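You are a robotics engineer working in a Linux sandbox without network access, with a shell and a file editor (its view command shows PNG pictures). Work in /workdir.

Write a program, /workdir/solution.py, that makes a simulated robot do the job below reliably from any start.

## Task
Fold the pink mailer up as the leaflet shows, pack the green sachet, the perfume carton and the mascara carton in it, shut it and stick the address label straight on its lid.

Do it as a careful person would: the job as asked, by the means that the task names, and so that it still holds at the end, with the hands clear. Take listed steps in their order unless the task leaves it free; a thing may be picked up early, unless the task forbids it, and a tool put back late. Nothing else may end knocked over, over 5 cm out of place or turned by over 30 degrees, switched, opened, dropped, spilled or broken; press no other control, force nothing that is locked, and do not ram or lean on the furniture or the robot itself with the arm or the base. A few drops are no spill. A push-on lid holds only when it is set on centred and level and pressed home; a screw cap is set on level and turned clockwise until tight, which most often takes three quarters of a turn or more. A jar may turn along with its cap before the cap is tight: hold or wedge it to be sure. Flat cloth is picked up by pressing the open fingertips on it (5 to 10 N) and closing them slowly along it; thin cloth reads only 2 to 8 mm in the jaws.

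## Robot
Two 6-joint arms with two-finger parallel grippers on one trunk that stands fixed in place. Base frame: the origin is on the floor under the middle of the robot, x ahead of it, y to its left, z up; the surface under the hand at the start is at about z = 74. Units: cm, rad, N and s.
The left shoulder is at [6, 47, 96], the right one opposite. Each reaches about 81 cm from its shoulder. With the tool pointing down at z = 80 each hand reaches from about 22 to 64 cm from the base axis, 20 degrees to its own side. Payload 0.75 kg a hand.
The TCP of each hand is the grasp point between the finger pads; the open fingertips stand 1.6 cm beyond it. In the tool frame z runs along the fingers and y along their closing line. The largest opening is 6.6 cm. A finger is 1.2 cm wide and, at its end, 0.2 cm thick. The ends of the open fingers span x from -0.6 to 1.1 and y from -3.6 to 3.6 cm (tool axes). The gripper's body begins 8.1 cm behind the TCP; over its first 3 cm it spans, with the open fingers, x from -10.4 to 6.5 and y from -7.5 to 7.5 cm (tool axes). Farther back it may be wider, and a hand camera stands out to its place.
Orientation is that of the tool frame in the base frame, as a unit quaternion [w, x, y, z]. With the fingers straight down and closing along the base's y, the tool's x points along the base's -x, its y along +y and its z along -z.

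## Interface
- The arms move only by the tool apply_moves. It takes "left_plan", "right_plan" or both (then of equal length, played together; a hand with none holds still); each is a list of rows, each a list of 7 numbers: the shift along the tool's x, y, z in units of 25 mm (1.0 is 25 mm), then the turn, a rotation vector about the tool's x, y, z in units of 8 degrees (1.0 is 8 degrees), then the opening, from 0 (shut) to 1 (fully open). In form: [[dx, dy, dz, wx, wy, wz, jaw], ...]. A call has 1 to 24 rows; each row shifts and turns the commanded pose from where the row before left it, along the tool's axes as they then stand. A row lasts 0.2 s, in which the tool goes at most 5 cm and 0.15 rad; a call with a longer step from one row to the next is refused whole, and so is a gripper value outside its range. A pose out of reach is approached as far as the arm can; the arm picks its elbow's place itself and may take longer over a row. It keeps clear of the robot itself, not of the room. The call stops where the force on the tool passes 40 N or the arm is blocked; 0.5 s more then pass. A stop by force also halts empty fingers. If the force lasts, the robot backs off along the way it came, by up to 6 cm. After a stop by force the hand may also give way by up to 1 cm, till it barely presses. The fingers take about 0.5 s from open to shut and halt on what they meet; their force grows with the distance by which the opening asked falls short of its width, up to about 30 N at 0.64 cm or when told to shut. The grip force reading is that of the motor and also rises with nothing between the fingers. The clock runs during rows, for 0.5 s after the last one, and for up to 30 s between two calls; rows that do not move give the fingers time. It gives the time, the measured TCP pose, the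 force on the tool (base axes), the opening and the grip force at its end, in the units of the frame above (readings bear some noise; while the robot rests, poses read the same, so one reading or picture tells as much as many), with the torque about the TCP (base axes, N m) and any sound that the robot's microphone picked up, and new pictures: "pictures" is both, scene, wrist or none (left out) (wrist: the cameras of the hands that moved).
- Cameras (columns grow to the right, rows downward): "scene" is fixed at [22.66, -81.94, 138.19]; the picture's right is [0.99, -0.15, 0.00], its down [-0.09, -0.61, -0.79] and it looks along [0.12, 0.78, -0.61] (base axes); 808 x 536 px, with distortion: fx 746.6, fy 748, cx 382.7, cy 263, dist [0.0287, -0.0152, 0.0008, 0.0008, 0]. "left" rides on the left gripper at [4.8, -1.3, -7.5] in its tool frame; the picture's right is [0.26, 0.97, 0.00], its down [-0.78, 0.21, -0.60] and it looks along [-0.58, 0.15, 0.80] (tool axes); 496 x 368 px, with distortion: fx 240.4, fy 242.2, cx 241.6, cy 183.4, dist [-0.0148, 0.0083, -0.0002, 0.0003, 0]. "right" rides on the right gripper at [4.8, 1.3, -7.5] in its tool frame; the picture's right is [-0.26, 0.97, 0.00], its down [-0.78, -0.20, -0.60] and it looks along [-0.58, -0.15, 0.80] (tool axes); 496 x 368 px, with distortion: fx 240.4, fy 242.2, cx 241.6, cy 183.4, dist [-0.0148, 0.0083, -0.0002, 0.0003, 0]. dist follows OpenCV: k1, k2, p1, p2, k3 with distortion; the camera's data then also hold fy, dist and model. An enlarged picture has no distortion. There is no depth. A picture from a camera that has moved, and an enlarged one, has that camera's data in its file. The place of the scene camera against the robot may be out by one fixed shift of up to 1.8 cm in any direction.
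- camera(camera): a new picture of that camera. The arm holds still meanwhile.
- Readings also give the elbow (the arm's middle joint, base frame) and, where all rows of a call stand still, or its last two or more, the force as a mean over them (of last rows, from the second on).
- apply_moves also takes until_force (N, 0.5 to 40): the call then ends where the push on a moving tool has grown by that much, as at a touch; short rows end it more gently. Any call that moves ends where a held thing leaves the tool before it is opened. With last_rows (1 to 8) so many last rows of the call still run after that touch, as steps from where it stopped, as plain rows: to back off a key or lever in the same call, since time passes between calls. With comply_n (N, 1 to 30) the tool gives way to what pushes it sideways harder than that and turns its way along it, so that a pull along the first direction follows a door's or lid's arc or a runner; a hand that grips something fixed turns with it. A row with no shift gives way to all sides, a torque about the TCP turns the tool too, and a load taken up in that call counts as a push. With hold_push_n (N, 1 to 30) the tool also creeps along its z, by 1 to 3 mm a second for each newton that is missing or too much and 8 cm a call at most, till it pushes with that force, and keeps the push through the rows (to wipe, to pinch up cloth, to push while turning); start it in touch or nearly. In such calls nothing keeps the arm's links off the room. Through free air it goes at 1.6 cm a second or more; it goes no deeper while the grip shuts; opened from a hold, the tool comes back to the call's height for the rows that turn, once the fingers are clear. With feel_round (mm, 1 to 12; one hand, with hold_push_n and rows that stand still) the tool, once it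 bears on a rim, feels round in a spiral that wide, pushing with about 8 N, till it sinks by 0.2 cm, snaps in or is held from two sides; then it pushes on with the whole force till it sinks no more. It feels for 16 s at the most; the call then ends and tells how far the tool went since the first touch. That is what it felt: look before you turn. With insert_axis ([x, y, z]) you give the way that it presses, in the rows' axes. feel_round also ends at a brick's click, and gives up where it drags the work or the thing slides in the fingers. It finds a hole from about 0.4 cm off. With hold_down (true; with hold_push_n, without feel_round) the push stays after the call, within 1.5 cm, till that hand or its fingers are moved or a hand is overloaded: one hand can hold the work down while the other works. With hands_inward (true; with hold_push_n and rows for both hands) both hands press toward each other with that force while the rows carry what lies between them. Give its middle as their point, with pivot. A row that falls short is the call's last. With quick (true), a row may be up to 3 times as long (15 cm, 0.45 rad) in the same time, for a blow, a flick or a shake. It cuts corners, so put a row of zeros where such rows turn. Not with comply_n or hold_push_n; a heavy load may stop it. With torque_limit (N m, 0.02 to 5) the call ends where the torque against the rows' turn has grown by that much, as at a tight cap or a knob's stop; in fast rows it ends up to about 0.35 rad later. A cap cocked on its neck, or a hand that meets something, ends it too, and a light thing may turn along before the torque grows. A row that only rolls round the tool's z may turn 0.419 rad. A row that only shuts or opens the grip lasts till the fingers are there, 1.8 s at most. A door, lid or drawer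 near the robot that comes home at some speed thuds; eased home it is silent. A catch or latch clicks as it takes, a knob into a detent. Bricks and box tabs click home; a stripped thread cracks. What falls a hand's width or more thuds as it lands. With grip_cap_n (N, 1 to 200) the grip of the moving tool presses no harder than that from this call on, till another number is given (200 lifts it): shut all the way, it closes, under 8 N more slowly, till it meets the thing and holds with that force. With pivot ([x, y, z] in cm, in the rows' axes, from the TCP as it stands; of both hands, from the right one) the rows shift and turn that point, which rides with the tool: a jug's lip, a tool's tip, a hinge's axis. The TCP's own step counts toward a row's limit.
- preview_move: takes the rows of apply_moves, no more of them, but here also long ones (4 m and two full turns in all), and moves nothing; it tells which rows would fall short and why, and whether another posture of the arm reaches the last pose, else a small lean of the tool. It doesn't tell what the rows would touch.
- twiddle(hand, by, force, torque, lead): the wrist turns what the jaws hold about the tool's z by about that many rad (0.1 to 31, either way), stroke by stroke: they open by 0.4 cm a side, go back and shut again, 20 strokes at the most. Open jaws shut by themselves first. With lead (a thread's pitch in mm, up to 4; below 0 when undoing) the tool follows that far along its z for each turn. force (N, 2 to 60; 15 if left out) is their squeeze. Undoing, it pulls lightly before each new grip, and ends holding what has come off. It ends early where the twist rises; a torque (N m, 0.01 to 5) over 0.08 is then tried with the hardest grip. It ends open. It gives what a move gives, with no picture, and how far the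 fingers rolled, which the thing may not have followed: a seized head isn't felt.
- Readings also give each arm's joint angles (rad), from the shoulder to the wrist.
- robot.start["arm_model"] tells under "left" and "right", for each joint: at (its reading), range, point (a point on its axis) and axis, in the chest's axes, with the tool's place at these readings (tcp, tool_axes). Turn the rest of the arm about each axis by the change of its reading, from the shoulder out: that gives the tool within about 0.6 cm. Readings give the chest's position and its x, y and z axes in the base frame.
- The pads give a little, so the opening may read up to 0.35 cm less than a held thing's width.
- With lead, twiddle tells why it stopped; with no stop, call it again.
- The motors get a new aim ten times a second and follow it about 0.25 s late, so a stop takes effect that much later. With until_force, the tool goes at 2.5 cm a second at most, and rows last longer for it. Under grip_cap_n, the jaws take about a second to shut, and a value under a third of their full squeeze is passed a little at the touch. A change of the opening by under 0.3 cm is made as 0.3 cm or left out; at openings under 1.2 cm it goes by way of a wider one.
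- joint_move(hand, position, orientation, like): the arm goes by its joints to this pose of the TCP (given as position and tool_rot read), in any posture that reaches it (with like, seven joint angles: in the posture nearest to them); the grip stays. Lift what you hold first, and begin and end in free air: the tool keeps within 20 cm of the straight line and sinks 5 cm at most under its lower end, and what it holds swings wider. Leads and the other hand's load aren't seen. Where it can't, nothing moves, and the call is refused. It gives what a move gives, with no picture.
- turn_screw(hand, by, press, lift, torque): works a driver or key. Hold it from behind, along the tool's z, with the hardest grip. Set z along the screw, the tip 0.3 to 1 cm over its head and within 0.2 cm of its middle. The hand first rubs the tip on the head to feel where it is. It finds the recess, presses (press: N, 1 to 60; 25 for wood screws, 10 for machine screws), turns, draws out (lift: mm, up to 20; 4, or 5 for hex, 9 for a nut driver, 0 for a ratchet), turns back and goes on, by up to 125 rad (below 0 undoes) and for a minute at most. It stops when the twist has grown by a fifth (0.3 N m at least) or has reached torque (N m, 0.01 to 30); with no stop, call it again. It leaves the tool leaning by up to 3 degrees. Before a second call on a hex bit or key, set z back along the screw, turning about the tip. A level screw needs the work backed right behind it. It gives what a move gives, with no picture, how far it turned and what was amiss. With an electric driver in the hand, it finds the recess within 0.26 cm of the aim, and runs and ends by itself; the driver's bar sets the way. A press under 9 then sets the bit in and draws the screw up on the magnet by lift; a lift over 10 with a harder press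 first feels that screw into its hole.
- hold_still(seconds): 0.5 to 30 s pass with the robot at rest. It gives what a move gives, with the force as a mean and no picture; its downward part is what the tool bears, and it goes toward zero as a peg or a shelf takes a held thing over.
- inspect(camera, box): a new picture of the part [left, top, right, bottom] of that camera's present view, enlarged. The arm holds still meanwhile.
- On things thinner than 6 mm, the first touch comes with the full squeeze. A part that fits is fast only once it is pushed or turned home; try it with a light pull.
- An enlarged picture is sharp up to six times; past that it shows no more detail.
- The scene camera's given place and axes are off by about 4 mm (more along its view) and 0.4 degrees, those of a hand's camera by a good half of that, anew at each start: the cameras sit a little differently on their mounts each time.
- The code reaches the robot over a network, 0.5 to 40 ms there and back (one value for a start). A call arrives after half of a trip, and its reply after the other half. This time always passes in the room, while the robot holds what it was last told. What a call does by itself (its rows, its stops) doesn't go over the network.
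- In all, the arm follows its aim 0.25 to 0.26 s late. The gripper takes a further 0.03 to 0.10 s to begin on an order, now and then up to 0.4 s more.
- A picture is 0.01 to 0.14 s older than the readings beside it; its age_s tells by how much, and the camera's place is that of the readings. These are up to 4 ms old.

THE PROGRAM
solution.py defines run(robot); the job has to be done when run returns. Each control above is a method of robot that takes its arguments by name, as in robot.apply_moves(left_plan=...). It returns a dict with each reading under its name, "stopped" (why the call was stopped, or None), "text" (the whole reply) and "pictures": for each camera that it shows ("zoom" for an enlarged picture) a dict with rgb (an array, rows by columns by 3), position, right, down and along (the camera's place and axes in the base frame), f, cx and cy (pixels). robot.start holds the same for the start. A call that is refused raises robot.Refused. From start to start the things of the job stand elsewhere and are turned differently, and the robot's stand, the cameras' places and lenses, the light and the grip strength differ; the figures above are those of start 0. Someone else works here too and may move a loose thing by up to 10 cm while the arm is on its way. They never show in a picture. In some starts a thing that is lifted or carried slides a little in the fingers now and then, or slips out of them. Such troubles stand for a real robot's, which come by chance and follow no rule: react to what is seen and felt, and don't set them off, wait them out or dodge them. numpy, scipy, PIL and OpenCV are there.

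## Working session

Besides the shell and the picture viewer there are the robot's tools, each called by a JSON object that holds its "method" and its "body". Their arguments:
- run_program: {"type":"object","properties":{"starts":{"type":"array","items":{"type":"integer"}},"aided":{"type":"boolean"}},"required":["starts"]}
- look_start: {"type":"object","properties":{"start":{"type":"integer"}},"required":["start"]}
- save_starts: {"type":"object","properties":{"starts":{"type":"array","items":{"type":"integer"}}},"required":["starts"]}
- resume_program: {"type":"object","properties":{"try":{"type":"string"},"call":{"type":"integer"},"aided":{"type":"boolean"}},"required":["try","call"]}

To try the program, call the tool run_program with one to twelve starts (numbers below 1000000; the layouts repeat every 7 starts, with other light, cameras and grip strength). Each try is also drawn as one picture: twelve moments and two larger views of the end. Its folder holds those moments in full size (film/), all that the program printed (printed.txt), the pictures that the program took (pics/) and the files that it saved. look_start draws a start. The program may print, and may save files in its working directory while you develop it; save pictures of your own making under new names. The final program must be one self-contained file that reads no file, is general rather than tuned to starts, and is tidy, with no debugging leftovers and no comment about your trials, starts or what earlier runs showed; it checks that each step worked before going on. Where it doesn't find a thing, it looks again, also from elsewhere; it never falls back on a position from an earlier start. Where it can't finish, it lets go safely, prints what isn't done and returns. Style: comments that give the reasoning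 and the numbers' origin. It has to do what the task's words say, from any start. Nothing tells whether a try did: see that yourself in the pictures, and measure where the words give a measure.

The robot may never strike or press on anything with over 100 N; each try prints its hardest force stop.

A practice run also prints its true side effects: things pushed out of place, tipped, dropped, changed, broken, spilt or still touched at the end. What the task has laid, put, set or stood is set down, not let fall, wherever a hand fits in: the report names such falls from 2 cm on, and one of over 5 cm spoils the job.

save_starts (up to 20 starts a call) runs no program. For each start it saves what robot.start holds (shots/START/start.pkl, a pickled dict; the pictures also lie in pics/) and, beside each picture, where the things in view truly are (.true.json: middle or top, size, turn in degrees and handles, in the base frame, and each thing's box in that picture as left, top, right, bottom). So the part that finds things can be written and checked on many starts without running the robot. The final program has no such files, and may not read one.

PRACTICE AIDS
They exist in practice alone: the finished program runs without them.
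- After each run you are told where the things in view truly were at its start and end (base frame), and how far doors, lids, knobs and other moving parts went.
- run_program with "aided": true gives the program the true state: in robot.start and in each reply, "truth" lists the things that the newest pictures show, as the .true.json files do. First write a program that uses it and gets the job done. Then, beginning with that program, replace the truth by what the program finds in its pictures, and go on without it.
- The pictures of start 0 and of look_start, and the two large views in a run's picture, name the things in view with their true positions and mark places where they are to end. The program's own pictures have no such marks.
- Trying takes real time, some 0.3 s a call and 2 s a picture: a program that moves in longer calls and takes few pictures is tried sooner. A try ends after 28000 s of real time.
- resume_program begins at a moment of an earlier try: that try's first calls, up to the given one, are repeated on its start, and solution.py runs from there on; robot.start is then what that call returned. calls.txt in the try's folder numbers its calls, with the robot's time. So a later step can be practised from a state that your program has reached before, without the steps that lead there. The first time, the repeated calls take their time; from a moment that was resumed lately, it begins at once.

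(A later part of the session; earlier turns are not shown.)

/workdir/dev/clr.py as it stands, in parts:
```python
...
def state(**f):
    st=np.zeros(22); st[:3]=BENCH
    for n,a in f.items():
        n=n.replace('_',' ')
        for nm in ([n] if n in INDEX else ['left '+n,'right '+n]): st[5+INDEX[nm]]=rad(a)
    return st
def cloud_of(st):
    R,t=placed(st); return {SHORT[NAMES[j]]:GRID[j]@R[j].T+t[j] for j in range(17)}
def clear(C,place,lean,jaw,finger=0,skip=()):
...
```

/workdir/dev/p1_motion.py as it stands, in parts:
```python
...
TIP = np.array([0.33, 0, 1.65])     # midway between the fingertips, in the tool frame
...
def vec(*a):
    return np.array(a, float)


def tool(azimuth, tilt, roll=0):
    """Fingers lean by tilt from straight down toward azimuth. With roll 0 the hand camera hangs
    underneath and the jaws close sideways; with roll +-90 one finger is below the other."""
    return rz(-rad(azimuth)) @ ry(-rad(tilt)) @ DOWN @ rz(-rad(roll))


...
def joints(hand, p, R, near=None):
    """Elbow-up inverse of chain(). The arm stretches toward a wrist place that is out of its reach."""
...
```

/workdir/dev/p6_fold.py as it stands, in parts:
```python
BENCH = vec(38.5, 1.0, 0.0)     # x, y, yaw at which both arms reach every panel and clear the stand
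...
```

```bash
cd /workdir/dev; cat p7_shut.py p8_goods.py; cat s1.py s5.py s7.py; cat mk.sh chk.sh
```

```text
SHUTTING_PLACE = vec(35, 0, 0)


def aside(rig, hand, lean, jaw=1):
    return rig.at(hand, (-2, 20, 16), lean, jaw)


def flap_way(rig, hand, folds, angle, jaw, beyond=0.0, step=1.5):
    p, R = locate({**folds, "flap": angle}, "flap", 23.9 + beyond, 2.5 + 0.3 * beyond)
    return rig.at(hand, p, R @ tool(162, 90, 90), jaw, push=(0, 0, -3 * (jaw == 0)), step=step)


def grip_flap(rig, hand):
    at = partial(flap_way, rig, hand, rig.folds(hand), rig.folds(hand)["flap"])
    rig.plan({hand: [aside(rig, hand, (90, 30, 0)), rig.at(hand, (3, 14, 25), (90, 30, 0), 1), at(1, 6, 4), at(1, step=2)],
              OTHER[hand]: [aside(rig, OTHER[hand], (90, 50, 180))]})
    rig.play()
    rig.plan({hand: [at(0.4), at(0)]})
    rig.pause(2)
    rig.look()


def crease_flap(rig, hand):
    at = partial(flap_way, rig, hand, rig.folds(hand))
    for angles in ((15, 30), (50, 70), (88, 105)):
        rig.plan({hand: [at(angle, 0) for angle in angles]})
        rig.expect(hand, flap=angles[-1])
        rig.play()
    rig.call("hold_still", seconds=3)
    rig.plan({hand: [at(85, 0), at(58, 0), at(58, 0.5)]})
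    rig.pause(1)
    rig.plan({hand: [at(58, 0.5, 6.5, 2), rig.at(hand, (-2, 19, 22), (90, 45, 90), 1), rig.at(hand, (6, 20, 18), (90, 55, 180), 1)]})
    rig.expect(hand, flap=56)
    rig.look()


def wing_way(rig, hand, folds, angle, width, clear=0.0, force=0.0, step=1.2):
    p, R = locate({**folds, "wing": angle}, "wing", 17.6, 8.18 + 3.8, HALF + clear)
    lean = locate(folds, "lid", 0, 0)[1] @ tool(ramp(angle, (60, 130), (125, 112)), 90, 270)
    return rig.at(hand, p, lean, width / (2 * HALF_OPEN), 1, force * R[:, 2], step)


def squeeze_wing(rig, hand):
    folds = rig.folds(hand)
    at, start = partial(wing_way, rig, hand, folds), folds["wing"]
    first = at(start, 6.2, 2.2, step=3)
    rig.plan({hand: [first._replace(tip=first.tip - 7 * first.R[:, 2], step=4), first]})
    rig.play()
    for angles in ((start, 25), (45, 65), (90, 110), (130, 150)):
        rig.plan({hand: [at(angle, ramp(angle, (100, 150), (6.2, 4)), force=2) for angle in angles]})
        rig.expect(hand, wing=angles[-1])
        rig.play()
    rig.plan({hand: [at(172, 0.8)._replace(jaw=0, push=-3 * UP)]})
    rig.pause(2)
    rig.expect(hand, wing=170)
    rig.look()


def crease_lid(rig):
    folds = rig.folds("left")

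    def held(hand, angle):
        return wing_way(rig, hand, {**folds, "lid": angle}, 172, 0.8)._replace(jaw=0, push=-4 * UP)

    for angles in ((12, 24), (40, 56)):
        rig.plan({hand: [held(hand, angle) for angle in angles] for hand in HANDS})
        rig.expect("left", lid=angles[-1])
        rig.play()
    rig.call("hold_still", seconds=6)
    folds["lid"] = 33
    start = rig.belief.x[:3].copy()
    for t in np.linspace(0.25, 1, 4):
        rig.belief.x[:3] = start + (SHUTTING_PLACE - start) * t
        rig.plan({hand: [held(hand, ramp(t, (0, 1), (56, 33)))._replace(step=2)] for hand in HANDS})
    rig.expect_pose(SHUTTING_PLACE)
    rig.expect("left", lid=33)
    rig.play()
    for angle, width in ((150, 4), (120, 5.5), (90, 6.2)):
        rig.plan({hand: [wing_way(rig, hand, folds, angle, width)] for hand in HANDS})
        for hand in HANDS:
            rig.expect(hand, wing=angle)
        rig.play()
    rig.plan({hand: [rig.way[hand]._replace(tip=rig.way[hand].tip - 7 * rig.way[hand].R[:, 2], step=2)] for hand in HANDS})
    rig.look()


def shut_lid(rig, hand):
    folds, other = rig.folds(hand), OTHER[hand]

    def corner(lid, flap, clear=0.0, back=0.0, down=0.0, step=1.0):
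        """One fingertip on the lid, the other on the flap."""
        a = locate({**folds, "lid": lid, "flap": flap}, "flap", 22.8 + 3.4, 0, HALF)[0]
        b = locate({**folds, "lid": lid}, "lid", 22.8 - 3, 0, HALF)[0]
        lean = ry(-np.arctan2(*(b - a)[[2, 0]])) @ tool(90, 20, 0)
        return rig.at(hand, b - clear * lean[:, 2], lean, norm(b - a) / (2 * HALF_OPEN), 1, (back, 0, -down), step)

    def on_lid(lid, lean, width, down=0.0, clear=0.0, step=1.0):
        b = locate({**folds, "lid": lid}, "lid", 22.8 - 3, 0, HALF)[0]
        return rig.at(hand, b + clear * UP, ry(-rad(lean)) @ tool(90, 20, 0), width / (2 * HALF_OPEN), 1, (0, 0, -down), step)

    def stop(clear, force=0.0, v=0.0, step=3.0):
        return rig.at(other, (6.1 + clear, v + 2, 4 + 0.4 * v), (110, 62, 0), 0, push=(-force, 0, 0), step=step)

    rig.plan({other: [rig.at(other, (3, 17, 18), (90, 45, 180), 0), rig.at(other, (3, 17, 18), (90, 45, 0), 0), stop(2, v=12), stop(2), stop(0.2, step=1)],
              hand: [rig.at(hand, (2, 14, 22), (90, 30, 90), 1)] + [corner(folds["lid"], folds["flap"], clear, step=3) for clear in (4, 0.5)]})
    rig.play()
    for lid, flap, back, down in ((42, 70, 0, 2), (48, 85, 2, 3), (52, 100, 5, 4), (55, 115, 7, 4), (62, 118, 7, 4), (70, 118, 7, 4)):
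        rig.plan({hand: [corner(lid, flap, 0, back, down)], other: [stop(0.2, 0.7 * back)]})
        rig.expect(hand, lid=lid, flap=flap)
        rig.play()
    rig.plan({hand: [on_lid(71, 15, 5.5, 4)], other: [stop(0.2)]})
    rig.expect(hand, flap=100)
    rig.play()
    for lid, down in ((80, 5), (88, 6), (92, 8)):
        rig.plan({hand: [on_lid(lid, 5, 6.6, down)]})
        rig.expect(hand, lid=lid, flap=90)
        rig.play()
    rig.call("hold_still", seconds=6)
    rig.play("both")
    rig.plan({hand: [on_lid(90, 5, 6.6, 0, clear) for clear in (0, 2, 8)], other: [stop(2), stop(2, v=12)]})
    rig.look()


LABEL_LENGTH, LABEL_BITE, FEEDER_TOP, LID_TOP = 8.5, 1.3, 7.5, 6.5
LABEL_PLACE = (0.1, -1.8)


def label_lean(slope):
    return ry(rad(slope)) @ tool(54, 90, 90)


def take_label(rig, centre, yaw):
    frame = vec(*centre, TABLE) - rz(yaw)[:, 0] * LABEL_LENGTH / 2, rz(yaw)

    def at(along, up, slope, width, back=0.0, step=1.5):
        lean = label_lean(slope)
        return rig.at("left", vec(along, 0, FEEDER_TOP + up) - back * lean[:, 2], lean, width / (2 * HALF_OPEN), step=step, frame=frame)

    rig.plan({"left": [at(-0.5, 8, 42, 5, 0, 4), at(-0.5, 0.1, 42, 5, 0, 2), at(LABEL_BITE, 0.1, 42, 5)]})
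    rig.play(); rig.snap()
    rig.plan({"left": [at(LABEL_BITE, 0.4, 42, width) for width in (3.5, 2, 1, 0)]})
    rig.pause(2)
    rig.play(); rig.snap()
    rig.plan({"left": [at(along, up, slope, 0, step=1) for along, up, slope in ((2, 2, 45), (3.5, 4.5, 50), (5, 7.5, 55), (5, 11, 45))]})
    rig.play(); rig.snap()


def stick_label(rig):
    u, v = LABEL_PLACE
    far = u + LABEL_LENGTH / 2

    def held(ahead, up, width=0.0, back=0.0, step=1.0):
        lean = label_lean(45)
        return rig.at("left", vec(far - ahead, v, LID_TOP + up) - back * lean[:, 2], lean, width / (2 * HALF_OPEN), step=step)

    def dab(strip, across, up, force=0.0, step=1.5):
        place = far - (strip + 0.5) * LABEL_LENGTH / 3, across - v, LID_TOP + up
        return rig.at("right", place, (100, 35, 90), 0, push=(0, 0, -force), step=step)

    rig.plan({"left": [held(4.7, 11, step=4), held(4.7, 6.8, step=2)]})
    rig.play(); rig.snap()
    rig.plan({"left": [held(4.7, 5.4), held(5.7, 4), held(6.4, 2.5)]})
    rig.play(); rig.snap()
    rig.plan({"right": [dab(-0.1, 3, 6, step=4), dab(-0.1, 0, 1.5), dab(-0.1, 0, 0, 7, 0.5)]})
    rig.pause(2)
    rig.play(); rig.snap()
    rig.plan({"left": [held(6.4, 2.7, 1.4)]})
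    rig.pause(3)
    rig.play(); rig.snap()
    for ahead, up in ((7.8, 2.3), (9.5, 2), (11.5, 2.4)):
        rig.plan({"left": [held(ahead, up, 1.4, step=0.6)]})
        rig.play(); rig.snap()
    rig.plan({"left": [held(10, 4, 1.4, 12, 3)]})
    for strip in (0, 1, 2):
        for across in (-1.7, 1.7):
            rig.plan({"right": [rig.way["right"]._replace(tip=rig.way["right"].tip + 1.2 * UP, push=np.zeros(3), step=1.5), dab(strip, across, 1.2, step=2), dab(strip, across, 0, 7, 0.6)]})
            rig.pause(2)
        rig.play(); rig.snap()
    rig.plan({"right": [dab(2, 0, 2), dab(2, 3, 9, step=3)]})
    rig.look(); rig.snap()
def run(robot):
    b=Dev(robot)
    b.steps(('cal',b.start),('square',lambda:square(b)),('front1',lambda:crease_front(b)),
      ('wing',lambda:crease_wing(b)),('back',lambda:raise_back(b)),('front',lambda:raise_front(b)),
      ('earsL',lambda:fold_ears(b,'left')),('earsR',lambda:fold_ears(b,'right')),
      ('straight',lambda:straighten(b,'right')),('pryR',lambda:crease_side(b,'right')),('liftR',lambda:lift_side(b,'right')),('raiseR',lambda:raise_side(b,'right')),('sideR',lambda:roll_side(b,'right')),('lockR',lambda:lock_side(b,'right')),
      ('pryL',lambda:crease_side(b,'left')),('liftL',lambda:lift_side(b,'left')),('raiseL',lambda:raise_side(b,'left')),('sideL',lambda:roll_side(b,'left')),('lockL',lambda:lock_side(b,'left')))
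def run(robot):
    b=Dev(robot)
    if OFFLINE:
        for h in HANDS: b.expect(h,front=88,back=88,outer=90,top=82,inner=97,front_ear=90,back_ear=90)
        b.sync(); b.plan({'left':[b.at('left',(-1,12,9),(90,45,90),.7)],'right':[b.at('right',(-3,14,11),FLOOR_LEAN,0)]}); b.play()
    b.steps(('gflap',lambda:grip_flap(b,'left')),('wingR',lambda:squeeze_wing(b,'right')),('flap1',lambda:crease_flap(b,'left')),
      ('wingL',lambda:squeeze_wing(b,'left')),('lid1',lambda:crease_lid(b)),('lid2',lambda:shut_lid(b,'left')))
def run(robot):
    b=Dev(robot)
    if OFFLINE:
        for h in HANDS: b.expect(h,front=88,back=88,outer=90,top=82,inner=97,front_ear=90,back_ear=90,wing=103,lid=90,flap=88)
        b.sync(); b.plan({'left':[b.at('left',(-5,0,14),(90,20,0),1)],'right':[b.at('right',(8,14,9),(110,62,0),0)]}); b.play()
    def take():
        b.plan({'right':[b.at('right',(5,20,18),(90,30,0),1)]}); b.play()
        take_label(b,(39.2+b.shift[0],38.8+b.shift[1]),rad(-20))
    b.steps(('take',take),('stick',lambda:stick_label(b)))
#!/bin/bash
# dev build: parts + aided harness + script
cd /workdir/dev; cat p1_motion.py p2_model.py p3_view.py p4_belief.py p5_rig.py p6_fold.py p7_shut.py p8_goods.py d_truth.py d_dev.py > ../solution.py
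echo "OFFLINE=False; VAR=int(os.getcwd().split('start')[-1])" >> ../solution.py; cat "$@" >> ../solution.py
#!/bin/bash
cd /workdir/dev; python sim.py $1 ${2:-37,-1.5,5} 2>&1 | sed -E 's/ \[[lr] fin-[A-Za-z]{1,3} (0\.[0-9]|-0\.[0-4])@[0-9]+\]//g' | grep -v 'rows [0-9]*$' | cut -c1-300
```

```bash
cd /workdir/dev; cat sim.py clr.py d_truth.py v0.py mont.py; ls /workdir/runs | tail -20
```

```text
"""offline check: python dev/sim.py script.py [layout] ; prints reach, singularity and clearances of every play()"""
import sys,json,glob
for f in ('p1_motion','p2_model','p3_view','p4_belief','p5_rig','p6_fold','p7_shut','p8_goods','d_truth','d_dev'): exec(compile(open(f'/workdir/dev/{f}.py').read(),f,'exec'))
def boxes(jaw):
    B={'rail':((-3.6,-7.5,-10.3),(2.5,7.5,-7.5)),'cube':((2.5,-2.4,-9.2),(6.2,2.4,-6.8)),'brkt':((-11.5,-2.5,-14),(-6.5,2.5,-9.5)),'arm':((-6.5,-1.5,-15),(-3,1.5,-12)),'motor':((-3.3,-3.3,-22),(3.3,3.3,-10))}
    for s in(1,-1):
        for z0,z1,hx,y in((-1.5,-.3,1.15,1.25),(-2.8,-1.5,1.5,1.75),(-4,-2.8,1.9,2.15),(-7.5,-4,2.5,2.5)):
            a,b=sorted((s*(3.3*jaw+.2),s*(3.3*jaw+y))); B[f'fin{s}{z0}']=((.2-hx,a,z0),(.2+hx,b,z1))
    return B
def cloud(lo,hi,d=1.0): return np.array(list(product(*[np.linspace(a,b,max(2,int((b-a)/d)+1)) for a,b in zip(lo,hi)])))
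def sdf(P,lo,hi):
    q=np.abs(P-(vec(*lo)+hi)/2)-(vec(*hi)-lo)/2; return (norm(np.maximum(q,0),axis=1)+np.minimum(q.max(1),0)).min()
GRID=[]
for o,(n,off) in zip(OUTLINE,SIDES):
    g=cloud(o.min(0),o.max(0),.6); g=g[(g@n.T>=off-.02).all(1)]; GRID.append(np.r_[np.unique(g,axis=0),o])
OBS={'stand':cloud((10,-50,80),(17.5,50,83.3),2),'block':cloud((26,-40,76.4),(54,-26.5,76.4),2),'cartons':cloud((29,-39,78.1),(44,-28,78.1),1.5),'sachet':cloud((45,-37,76),(51,-29,82.4),1.5),'feeder':cloud((31,32,74),(54,46,81.5),2),'leaflet':cloud((66,-20,74),(66,20,74),2)}
class Fake:
    class Refused(Exception): pass
    def __init__(s): s.start=pickle.load(open('/workdir/shots/2/start.pkl','rb'))
class Sim(Dev):
    def __init__(s,robot):
        super().__init__(robot); s.track={h:[] for h in HANDS}; s.t=0; s.true[:3]=[float(a) for a in (sys.argv[2].split(',') if len(sys.argv)>2 else (36,2,0))]; s.true[2]=rad(s.true[2]); s.sync()
    def start(s):
        s.plan({h:[s.at(h,(4,12,14),(90,60,170),1,frame=(s.frame()[0],np.eye(3)))] for h in HANDS}); s.play()
    def mark(s,n): print('==',n,'t %.0f'%s.t)
    def add_row(s,h,tip,R,jaw,push):
        super().add_row(h,tip,R,jaw,push); s.track[h]+=[(tip,R,jaw,s.q[h],s.rows[h][-1][:2])]*(len(s.rows[h])-len(s.track[h]))
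    def pause(s,n):
        super().pause(n)
        for h in HANDS: w=s.way[h]; s.track[h]+=[(w.tip,w.R,w.jaw,s.q[h],s.rows[h][-1][:2] if s.rows[h] else 0)]*(len(s.rows[h])-len(s.track[h]))
    def call(s,*a,**k): return {'stopped':None,'text':''}
    def play(s,*a,**k):
        s.pause(0)
        n=len(s.rows['left']); s.t+=n*.2+.5*np.ceil(n/24); R,t=placed(s.true); before=getattr(s,'shape',s.true.copy()); s.shape=s.true.copy()
        out={}
        def note(key,d,i):
            if d<out.get(key,(9,))[0]: out[key]=(d,i)
        for i in sorted(set(list(range(0,n,2))+[n-1])) if n else []:
            for h in HANDS:
                tip,A,jaw,q,C=s.track[h][i]; p=tip-A@TIP; Bx=boxes(jaw); loc=lambda P:(P-p)@A
                note(h[0]+' q5',abs(q[4])*3,i); note(h[0]+' q2',(1.2-q[1])*30,i); note(h[0]+' reach',60-norm(p-HAND*A[:,2]-SHOULDER[h])-1,i); note(h[0]+' q46',(3.03-max(abs(q[3]),abs(q[5])))*6,i)
                if i: note(h[0]+' qdot',3-10*abs(q-s.track[h][i-1][3]).max()+1,i)
                o=HANDS[h=='left']; t2,A2,j2,_,C2=s.track[o][i]; other=np.concatenate([cloud(*b,2) for b in boxes(j2).values()])@A2.T+t2-A2@TIP
                oc=((other-t2+A2@TIP)@A2@C2[1].T+C2[0]-C[0])@C[1]
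                for nm,(lo,hi) in Bx.items():
                    nm=nm[:3] if nm[:3]=='fin' else nm
                    note(f'{h[0]} {nm}-table',(cloud(lo,hi,99)@A.T+p)[:,2].min()-74+(.6 if nm=='fin' else 0),i)
                    if h=='left': note(f'l {nm}-other',sdf(loc(other),lo,hi),i); note(f'l {nm}-cmd',sdf(oc,lo,hi)-.5,i)
                    for on,P in OBS.items(): note(f'{h[0]} {nm}-{on}',sdf(loc(P),lo,hi),i)
                    if i==n-1 or s.whole:
                        for j in range(17):
                            if abs(R[j,2,2])<.999 or t[j,2]>75: note(f'{h[0]} {nm}-{SHORT[NAMES[j]]}',sdf(loc(GRID[j]@R[j].T+t[j]),lo,hi)-.15,i)
        fr=sys._getframe(1); fr=fr.f_back if fr.f_code.co_name=='look' else fr
        if any(d<0.8 for d,i in out.values()): print(f'{fr.f_code.co_name}:{fr.f_lineno} rows {n}',' '.join(f'[{k} {d:.1f}@{i}]' for k,(d,i) in out.items() if d<0.8))
        if n: s.command={h:s.rows[h][-1][:2] for h in HANDS}
        s.rows={h:[] for h in HANDS}; s.track={h:[] for h in HANDS}
    whole=True
    def touch(s,*a): pass
    def expect_pose(s,p): s.true[:3]=p
    def expect(s,hand,**k):
        for n,a in k.items(): s.true[5+panel_index(hand,n.replace('_',' '))]=rad(a)
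Dev=Sim; OFFLINE=True; VAR=int(os.environ.get("V",2))
exec(compile(open(sys.argv[1]).read(),'script','exec')); run(Fake())
"""clearance of one left-hand pose in the box frame (box at BENCH)"""
import sys
src=open('/workdir/dev/sim.py').read().split('class Fake')[0]; exec(src)
np.set_printoptions(precision=1, suppress=True, linewidth=170)
def state(**f):
    st=np.zeros(22); st[:3]=BENCH
    for n,a in f.items():
        n=n.replace('_',' ')
        for nm in ([n] if n in INDEX else ['left '+n,'right '+n]): st[5+INDEX[nm]]=rad(a)
    return st
def cloud_of(st):
    R,t=placed(st); return {SHORT[NAMES[j]]:GRID[j]@R[j].T+t[j] for j in range(17)}
def clear(C,place,lean,jaw,finger=0,skip=()):
    A=tool(*lean) if isinstance(lean,tuple) else lean
    tip=vec(BENCH[0]+place[0],BENCH[1]+place[1],74+place[2])-A[:,1]*finger*3.3*jaw; p=tip-A@TIP; out={}
    for nm,(lo,hi) in boxes(jaw).items():
        nm=nm[:3] if nm[:3]=='fin' else nm
        d=(cloud(lo,hi,99)@A.T+p)[:,2].min()-74+(.6 if nm=='fin' else 0); out[nm+'-table']=min(d,out.get(nm+'-table',9))
        for k,P in C.items():
            if nm+'-'+k in skip: continue
            out[nm+'-'+k]=min(sdf((P-p)@A,lo,hi)-.15,out.get(nm+'-'+k,9))
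    q=joints('left',p,A)
    if q is None: out['reach']=-9
    else: out['q5']=abs(q[4])*3; out['q46']=(3.03-max(abs(q[3]),abs(q[5])))*6; out['reach']=59-norm(p-HAND*A[:,2]-SHOULDER['left'])
    return sorted((round(float(d),1),k) for k,d in out.items())

import pickle,glob,os,time
np.set_printoptions(precision=2, suppress=True, linewidth=170)
TN={'front wall':'front','back wall':'back','lid':'lid','tuck flap':'flap'}
for h in HANDS: TN.update({h+' outer wall':h+' outer',h+' wall top':h+' top',h+' inner wall':h+' inner',h+' front ear':h+' front ear',h+' back ear':h+' back ear',h+' lid wing':h+' wing'})
def truth_state(T,st=None):
    st=np.zeros(22) if st is None else st.copy()
    D={t['name']:t for t in T}
    for n,t in D.items():
        if n[12:] in TN: st[5+INDEX[TN[n[12:]]]]=rad(t['now'])
        elif 'now' in t: print('unknown',n)
    if 'pink mailer' in D:
        m=D['pink mailer']; st[:4]=*m['centre'][:2],rad(m['yaw']+90),0
        A=[np.zeros(2)];B=[m['centre'][:2]]
        R,t=placed(np.r_[0,0,0,0,0,0,st[6:]])
        for n,x in D.items():
            if n[12:] in TN:
                i=INDEX[TN[n[12:]]]
                if 'ear' in n or 'wing' in n: continue
                A.append((R[i]@HINGE[i]+t[i])[:2]);B.append(x['pivot'][:2])
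        if len(A)>4 and m['tilt']<1:
            A=np.array(A)@[1,1j];B=np.array(B)@[1,1j]
            y=np.angle(((B-B.mean())*np.conj(A-A.mean())).sum()); c=B.mean()-np.exp(1j*y)*A.mean(); st[:3]=c.real,c.imag,y
    return st
import sys,glob,json,pickle,time
exec(open('/workdir/dev/p1_motion.py').read()); exec(open('/workdir/dev/p2_model.py').read())
np.set_printoptions(precision=2, suppress=True, linewidth=170)
def loadpic(f):
    d=json.load(open(f.replace('.png','.json'))); d={k:np.array(v) if isinstance(v,list) else v for k,v in d.items()}
    d['rgb']=cv2.imread(f)[:,:,::-1].copy(); return d
exec(open('/workdir/dev/p3_view.py').read()); exec(open('/workdir/dev/p4_belief.py').read())
TN={'front wall':'front','back wall':'back','lid':'lid','tuck flap':'flap'}
for h in HANDS: TN.update({h+' outer wall':h+' outer',h+' wall top':h+' top',h+' inner wall':h+' inner',h+' front ear':h+' front ear',h+' back ear':h+' back ear',h+' lid wing':h+' wing'})
def truth_state(T,st=None):
    st=np.zeros(22) if st is None else st.copy()
    D={t['name']:t for t in T}
    for n,t in D.items():
        if n[12:] in TN: st[5+INDEX[TN[n[12:]]]]=rad(t['now'])
        elif 'now' in t: print('unknown',n)
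    if 'pink mailer' in D:
        m=D['pink mailer']; st[:4]=*m['centre'][:2],rad(m['yaw']+90),0
        A=[np.zeros(2)];B=[m['centre'][:2]]
        R,t=placed(np.r_[0,0,0,0,0,0,st[6:]])
        for n,x in D.items():
            if n[12:] in TN:
                i=INDEX[TN[n[12:]]]
                if 'ear' in n or 'wing' in n: continue
                A.append((R[i]@HINGE[i]+t[i])[:2]);B.append(x['pivot'][:2])
        if len(A)>4 and m['tilt']<1:
            A=np.array(A)@[1,1j];B=np.array(B)@[1,1j]
            y=np.angle(((B-B.mean())*np.conj(A-A.mean())).sum()); c=B.mean()-np.exp(1j*y)*A.mean(); st[:3]=c.real,c.imag,y
    return st
def draw(view,state,z=2,off=True):
    im=cv2.resize(view.rgb[:,:,::-1],None,fx=z,fy=z,interpolation=cv2.INTER_CUBIC)
    R,t=placed(state); k,P,px,n,g=rims_seen(view,state,R,t)
    if len(k)==0: return im
    o,occ=find_edges(view,px,n,np.full(len(k),3.0))
    for p,oo,c in zip(px,o,occ):
        cv2.circle(im,tuple(np.round(((p+.5)*z-.5)*8).astype(int)),10,(255,128,0) if c else (0,0,255) if np.isnan(oo) else (0,255,0),-1,cv2.LINE_AA,3)
    return im
def pnp(view,state,pos=1.5,ang=0.07):
    """free camera; returns residual info"""
    e0,A0=view.eye.copy(),view.axes.copy(); R,t=placed(state)
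    # coarse: rotate camera to maximise silhouette agreement
    best=None
    k,P,px,n,g=rims_seen(view,state,R,t); out=np.einsum('nij,nj->ni',R[RIM_PANEL[k]],RIM_OUT[k])
    m=cv2.GaussianBlur((view.pink*2.-1).astype(np.float32)*(view.robot==0),(0,0),3)
    for a in np.arange(-7,7.1,1):
      for b in np.arange(-7,7.1,1):
        for c in np.arange(-6,6.1,3):
            view.axes=A0@rotv(rad([a,b,c])); p,_=view.project(P); ok=view.inside(p)
            s=((view.sample((p-4*n)[None],m)-view.sample((p+4*n)[None],m))[0]*ok).sum()
            if best is None or s>best[0]: best=(s,view.axes)
    view.axes=best[1]
    W=np.diag([1/pos**2]*3+[1/ang**2]*3)
    for reach in (12,10,8,6,4,3,2.5,2.5,2.5):
        k,P,px,n,g=rims_seen(view,state,R,t)
        o,occ=find_edges(view,px,n,np.full(len(k),float(reach))); ok=~np.isnan(o)
        J=-np.c_[g,np.cross(P-view.eye,g)][ok]; r=o[ok]; d=np.zeros(6)
        x=np.r_[view.eye-e0,logr(view.axes@A0.T)]
        for it in range(4):
            w=1/(1+((r-J@d)/(reach/4))**2)
            H=J.T@(J*w[:,None])+W; d=np.linalg.solve(H,J.T@(w*r)-W@x)
        view.eye=view.eye+d[:3]; view.axes=rotv(d[3:])@view.axes
    return dict(k=k[ok],r=r-J@d,g=g[ok],n=ok.sum(),N=(~occ).sum(),cov=np.linalg.inv(H),e0=e0,A0=A0)

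def views_of(r,names=('scene','left','right')):
    return [View(p,*((c,read_joints(r,c)) if c in HANDS else ())) for c,p in r['pictures'].items() if c in names]
import sys,cv2,numpy as np,glob
# usage: mont.py cols width files...
cols=int(sys.argv[1]); W=int(sys.argv[2]); ims=[]
for f in sys.argv[3:]:
    i=cv2.imread(f); h=int(i.shape[0]*W/i.shape[1]); i=cv2.resize(i,(W,h),interpolation=cv2.INTER_AREA)
    cv2.putText(i,f.split('/')[-1][:-4],(3,12),0,0.4,(0,255,255),1); ims.append(i)
rows=[]
for k in range(0,len(ims),cols):
    r=ims[k:k+cols]; H=max(i.shape[0] for i in r)
    r=[np.pad(i,((0,H-i.shape[0]),(0,0),(0,0))) for i in r]; r+= [np.zeros((H,W,3),np.uint8)]*(cols-len(r)); rows.append(np.hstack(r))
cv2.imwrite('/workdir/dev/m.png',np.vstack(rows))
042_start1
043_start1
044_start1
045_start1
046_start1
047_start1
048_start1
049_start1
050_start1
051_start1
052_start1
053_start1
054_start1
055_start1
056_start1
057_start1
058_start1
059_start1
060_start1
061_start1
```

```bash
cd /workdir; ls runs/061_start1 runs/061_start1/film runs/058_start1/pics; cat shots/1/pics/*scene*.true.json | head -c 5000; ls shots/1 shots/1/pics
```

```text
runs/058_start1/pics:
000_left.json
000_left.png
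000_right.json
000_right.png
000_scene.json
000_scene.png
001_left.json
001_left.png
001_right.json
001_right.png
002_left.json
002_left.png
002_right.json
002_right.png
006_left.json
006_left.png
006_right.json
006_right.png
006_scene.json
006_scene.png
009_left.json
009_left.png
009_right.json
009_right.png
009_scene.json
009_scene.png
012_left.json
012_left.png
012_right.json
012_right.png
012_scene.json
012_scene.png
013_left.json
013_left.png
013_right.json
013_right.png
013_scene.json
013_scene.png

runs/061_start1:
calls.txt
film
film.png
hist2.pkl
log.pkl
pic218.pkl
pic220.pkl
pic222.pkl
pic224.pkl
pic226.pkl
pic228.pkl
pic230.pkl
pic232.pkl
pic234.pkl
pic236.pkl
pic238.pkl
pic240.pkl
pic242.pkl
pic243.pkl
pic244.pkl
pics
printed.txt
solution.py

runs/061_start1/film:
00_475s.png
01_475s.png
02_478s.png
03_478s.png
04_478s.png
05_503s.png
06_503s.png
07_520s.png
08_520s.png
09_520s.png
10_520s.png
11_520s.png
{"time_s": 0.0, "things": [{"name": "pink mailer", "centre": [35.0, -4.4, 74.1], "size": [18.6, 11.3, 0.3], "yaw": -60.0, "tilt": 0, "foot_top_z": [74.0, 74.3], "box": [329, 306, 429, 382]}, {"name": "green sachet", "centre": [48.2, -32.6, 78.4], "size": [6.0, 0.6, 8.0], "yaw": -91.0, "tilt": 0, "foot_top_z": [74.4, 82.4], "box": [449, 407, 455, 468]}, {"name": "pink mailer inside", "top": [35.4, -4.2, 74.3], "size": [14.2, 8.6], "yaw": -60.0}, {"name": "perfume carton", "centre": [40.7, -32.4, 77.2], "size": [7.5, 2.8, 1.7], "yaw": -89.0, "tilt": 0, "foot_top_z": [76.4, 78.1], "box": [389, 421, 411, 467]}, {"name": "mascara carton", "centre": [33.2, -32.3, 77.2], "size": [9.0, 2.0, 1.7], "yaw": -83.0, "tilt": 0, "foot_top_z": [76.4, 78.1], "box": [343, 415, 357, 467]}, {"name": "address label", "centre": [39.2, 38.8, 81.5], "size": [6.0, 8.5, 0.0], "yaw": -110.0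, "tilt": 0, "foot_top_z": [81.4, 81.6]}, {"name": "sample block", "centre": [40.2, -32.4, 75.2], "size": [12.0, 23.0, 2.4], "yaw": -91.0, "tilt": 0, "foot_top_z": [74.0, 76.4], "box": [313, 415, 475, 496]}, {"name": "pink mailer left outer wall", "centre": [28.8, 6.4, 74.1], "moves": "turns", "axis": [0.87, 0.5, 0.0], "pivot": [30.4, 3.7, 74.1], "now": -0.0, "shut_open": [90.0, 0.0], "box": [317, 289, 384, 321]}, {"name": "pink mailer right inner wall", "centre": [44.7, -21.3, 74.1], "handles": [[45.9, -23.3, 74.1]], "moves": "turns", "axis": [-0.87, -0.5, 0.0], "pivot": [43.2, -18.6, 74.1], "now": 0.0, "shut_open": [90.0, 0.0], "box": [390, 387, 466, 421]}, {"name": "pink mailer left back ear", "centre": [36.9, 9.9, 74.1], "handles": [[35.6, 11.4, 74.1]], "moves": "turns", "axis": [0.87, 0.5, 0.0], "pivot": [38.3, 7.8, 74.1], "now": 0.0, "shut_open": [90.0, 0.0], "box": [375, 288, 411, 307]}, {"name": "pink mailer right wall top", "centre": [43.0, -18.3, 74.1], "moves": "turns", "axis": [-0.87, -0.5, 0.0], "pivot": [42.8, -18.0, 74.1], "now": 0.0, "shut_open": [90.0, 0.0], "box": [389, 384, 448, 406]}, {"name": "pink mailer back wall", "centre": [42.7, 0.0, 74.1], "moves": "turns", "axis": [0.5, -0.87, 0.0], "pivot": [40.0, -1.6, 74.1], "now": -0.0, "shut_open": [90.0, 0.0], "box": [384, 299, 460, 361]}, {"name": "pink mailer right front ear", "centre": [33.2, -18.7, 74.1], "handles": [[34.5, -20.2, 74.1]], "moves": "turns", "axis": [-0.87, -0.5, 0.0], "pivot": [31.8, -16.6, 74.1], "now": -0.0, "shut_open": [90.0, 0.0], "box": [337, 380, 380, 408]}, {"name": "pink mailer left wall top", "centre": [27.1, 9.5, 74.1], "moves": "turns", "axis": [0.87, 0.5, 0.0], "pivot": [27.3, 9.2, 74.1], "now": 0.0, "shut_open": [90.0, 0.0], "box": [318, 288, 368, 304]}, {"name": "pink mailer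 right outer wall", "centre": [41.3, -15.3, 74.1], "moves": "turns", "axis": [-0.87, -0.5, 0.0], "pivot": [39.7, -12.5, 74.1], "now": -0.0, "shut_open": [90.0, 0.0], "box": [371, 362, 449, 405]}, {"name": "pink mailer left front ear", "centre": [21.8, 1.3, 74.1], "handles": [[21.2, 3.1, 74.1]], "moves": "turns", "axis": [0.87, 0.5, 0.0], "pivot": [22.9, -1.0, 74.1], "now": -0.0, "shut_open": [90.0, 0.0], "box": [296, 309, 329, 331]}]}shots/1:
pics
start.pkl

shots/1/pics:
000_left.json
000_left.png
000_left.true.json
000_right.json
000_right.png
000_right.true.json
000_scene.json
000_scene.png
000_scene.true.json
```

View /workdir/runs/061_start1/film.png

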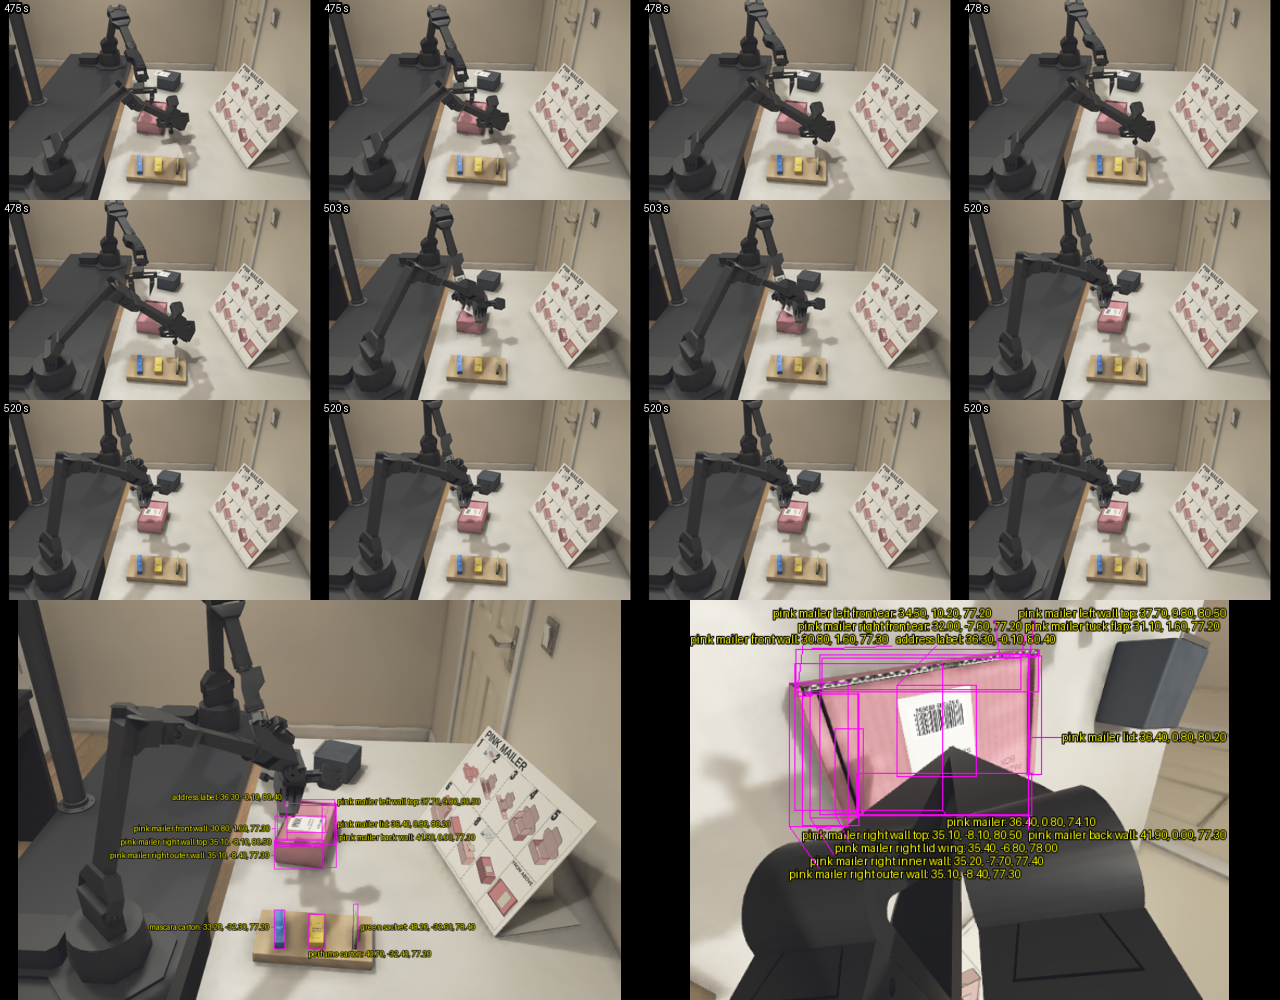

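```bash
cd /workdir; python dev/mont.py 2 700 runs/058_start1/pics/006_right.png runs/058_start1/pics/009_right.png runs/058_start1/pics/012_right.png runs/058_start1/pics/013_right.png
```

```text
(no output)
```

View /workdir/dev/m.png

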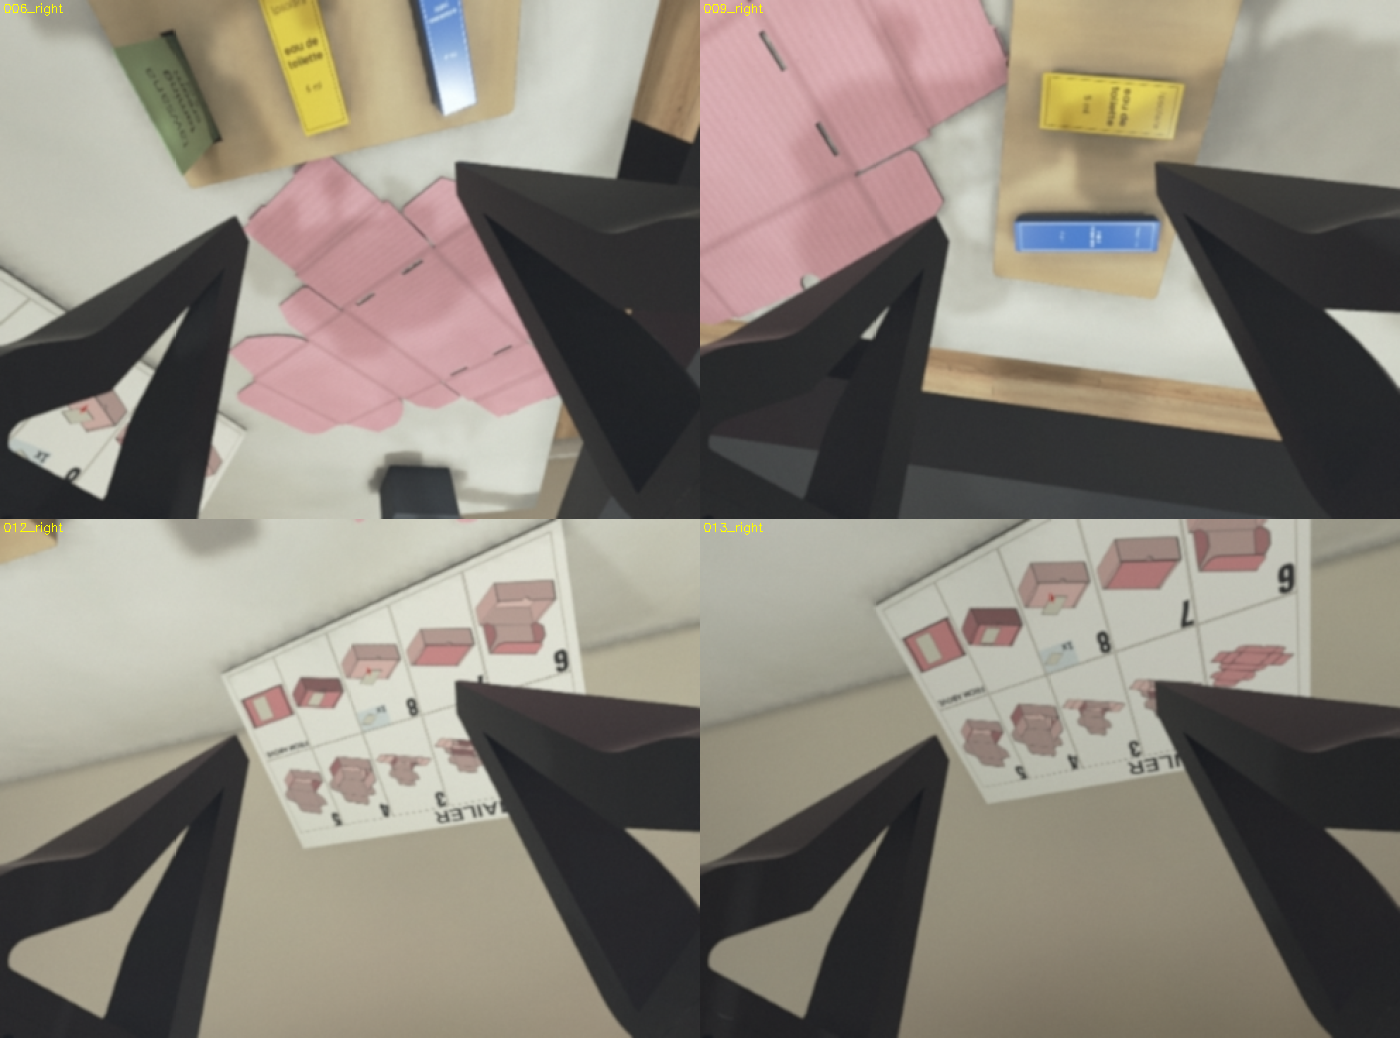

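```bash
cd /workdir/dev; cat > t14.py <<'EOF'
exec(open('/workdir/dev/clr.py').read())
st=state(front=88,back=86,outer=90,top=85,inner=95,front_ear=90,back_ear=90,wing=5); C=cloud_of(st)
def q(place,lean,jaw=0,finger=0):
    A=tool(*lean); tip=vec(BENCH[0]+place[0],BENCH[1]+place[1],74+place[2])-A[:,1]*finger*3.3*jaw
    return joints('left',tip-A@TIP,A)
for lean in ((35,15,180),(-35,15,180),(-25,15,180),(-35,10,180),(-35,20,180),(0,15,180)):
    for v in (3.2,-3.2):
        print(lean,v,q((0.5,v,.8),lean),clear(C,(0.5,v,.8),lean,.6)[:4])
for lean in ((90,15,180),(-90,15,180),(90,0,0),(90,0,180)):
    for u in(-6,10): print('pick',lean,q((u,32,3),lean))
for az in (90,75):
  for place,t,j in (((0,-2.8,5.6),35,0.1),((0,-2.8,7),15,0.1),((0,-1,4),30,.4),((0,1,.6),25,.4),((0,3,.6),20,.4)):
    print(az,place,t,q(place,(az,t,270),j,-1),clear(C,place,(az,t,270),j,-1)[:4])
EOF
python t14.py
```

```text
(35, 15, 180) 3.2 [-1.   0.7  1.5  0.1  0.7  2.7] [(-0.6, 'fin-Li'), (-0.6, 'fin-Lt'), (-0.1, 'fin-Lo'), (0.2, 'fin-F')]
(35, 15, 180) -3.2 [-1.   0.9  1.2  0.1  0.8  2.7] [(0.2, 'fin-F'), (1.2, 'fin-Ri'), (1.2, 'fin-Rt'), (1.5, 'cube-Lid')]
(-35, 15, 180) 3.2 [-1.   0.9  1.1  0.3  1.1  1.4] [(0.2, 'fin-F'), (1.2, 'fin-Li'), (1.2, 'fin-Lt'), (1.5, 'cube-Lid')]
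(-35, 15, 180) -3.2 [-1.1  1.2  0.5  0.3  1.4  1.4] [(-0.7, 'reach'), (-0.6, 'fin-Ri'), (-0.6, 'fin-Rt'), (-0.1, 'fin-Ro')]
(-25, 15, 180) 3.2 [-1.   0.9  1.2  0.3  1.   1.5] [(0.5, 'fin-F'), (1.0, 'fin-Li'), (1.0, 'fin-Lt'), (1.6, 'cube-Lid')]
(-25, 15, 180) -3.2 [-1.1  1.1  0.7  0.3  1.3  1.6] [(-0.3, 'fin-Ri'), (-0.3, 'fin-Rt'), (0.1, 'fin-Ro'), (0.4, 'fin-Rfe')]
(-35, 10, 180) 3.2 [-1.   0.9  1.1  0.2  1.1  1.5] [(0.7, 'fin-F'), (0.8, 'cube-Lid'), (0.9, 'fin-Li'), (0.9, 'fin-Lt')]
(-35, 10, 180) -3.2 [-1.   1.2  0.6  0.2  1.4  1.4] [(-0.5, 'reach'), (-0.3, 'fin-Ri'), (-0.3, 'fin-Rt'), (0.3, 'fin-Ro')]
(-35, 20, 180) 3.2 [-1.1  0.9  1.1  0.4  1.1  1.3] [(-0.2, 'fin-F'), (1.5, 'fin-Li'), (1.5, 'fin-Lt'), (1.5, 'rail-F')]
(-35, 20, 180) -3.2 [-1.1  1.2  0.5  0.3  1.5  1.4] [(-0.9, 'reach'), (-0.7, 'fin-Ri'), (-0.7, 'fin-Rt'), (-0.4, 'fin-Ro')]
(0, 15, 180) 3.2 [-1.   0.8  1.4  0.3  0.9  2. ] [(0.8, 'fin-Li'), (0.8, 'fin-Lt'), (1.1, 'fin-Lfe'), (1.5, 'fin-Lo')]
(0, 15, 180) -3.2 [-1.1  1.   1.   0.3  1.1  2. ] [(0.8, 'fin-Ri'), (0.8, 'fin-Rt'), (1.1, 'fin-Rfe'), (1.5, 'fin-Ro')]
pick (90, 15, 180) [-0.3  0.2  2.4 -0.5  0.5 -1.4]
pick (90, 15, 180) [-0.2  0.6  1.7 -0.4  0.8 -1.5]
pick (-90, 15, 180) [-0.6  0.3  2.2  0.3  0.8  0.7]
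pick (-90, 15, 180) [-0.4  0.7  1.6  0.3  1.   1. ]
pick (90, 0, 0) [-0.5  0.3  2.3  0.   0.6  1.1]
pick (90, 0, 0) [-0.3  0.6  1.7  0.   0.9  1.2]
pick (90, 0, 180) [-0.5  0.2  2.3  0.   0.6 -2. ]
pick (90, 0, 180) [-0.3  0.6  1.7  0.   0.9 -1.9]
90 (0, -2.8, 5.6) 35 [-0.9  0.7  1.5 -0.7  0.6  2.8] [(0.5, 'cube-Lid'), (1.2, 'q46'), (1.4, 'cube-Flap'), (1.8, 'q5')]
90 (0, -2.8, 7) 15 [-0.9  0.8  1.1 -0.2  1.   2.3] [(0.7, 'cube-Lid'), (0.8, 'cube-Flap'), (3.1, 'q5'), (3.7, 'motor-Flap')]
90 (0, -1, 4) 30 [-0.9  0.7  1.4 -0.6  0.6  2.7] [(0.4, 'cube-Lid'), (1.9, 'q5'), (2.0, 'q46'), (2.1, 'cube-Flap')]
90 (0, 1, 0.6) 25 [-0.9  0.8  1.4 -0.5  0.6  2.6] [(0.2, 'cube-Lid'), (0.2, 'rail-Lo'), (0.2, 'rail-Lt'), (0.4, 'rail-Li')]
90 (0, 3, 0.6) 20 [-0.9  0.8  1.5 -0.4  0.7  2.5] [(0.2, 'cube-Lid'), (0.5, 'cube-Lw'), (0.6, 'fin-Li'), (0.6, 'fin-Lt')]
75 (0, -2.8, 5.6) 35 [-0.9  0.7  1.6 -0.6  0.4  2.5] [(1.2, 'q5'), (1.5, 'cube-Lid'), (2.3, 'rail-Li'), (2.3, 'rail-Lt')]
75 (0, -2.8, 7) 15 [-1.   0.8  1.1 -0.1  1.   2. ] [(0.9, 'cube-Lid'), (1.0, 'cube-Flap'), (2.9, 'q5'), (3.3, 'rail-Flap')]
75 (0, -1, 4) 30 [-0.9  0.7  1.5 -0.4  0.5  2.3] [(1.0, 'cube-Lid'), (1.5, 'q5'), (2.1, 'rail-Li'), (2.1, 'rail-Lt')]
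75 (0, 1, 0.6) 25 [-0.9  0.8  1.5 -0.4  0.5  2.3] [(-0.3, 'rail-Lo'), (-0.3, 'rail-Lt'), (-0.1, 'rail-F'), (-0.1, 'rail-Li')]
75 (0, 3, 0.6) 20 [-0.9  0.7  1.5 -0.3  0.6  2.2] [(0.2, 'fin-Li'), (0.2, 'fin-Lt'), (0.4, 'cube-Lid'), (0.9, 'fin-Lo')]
```

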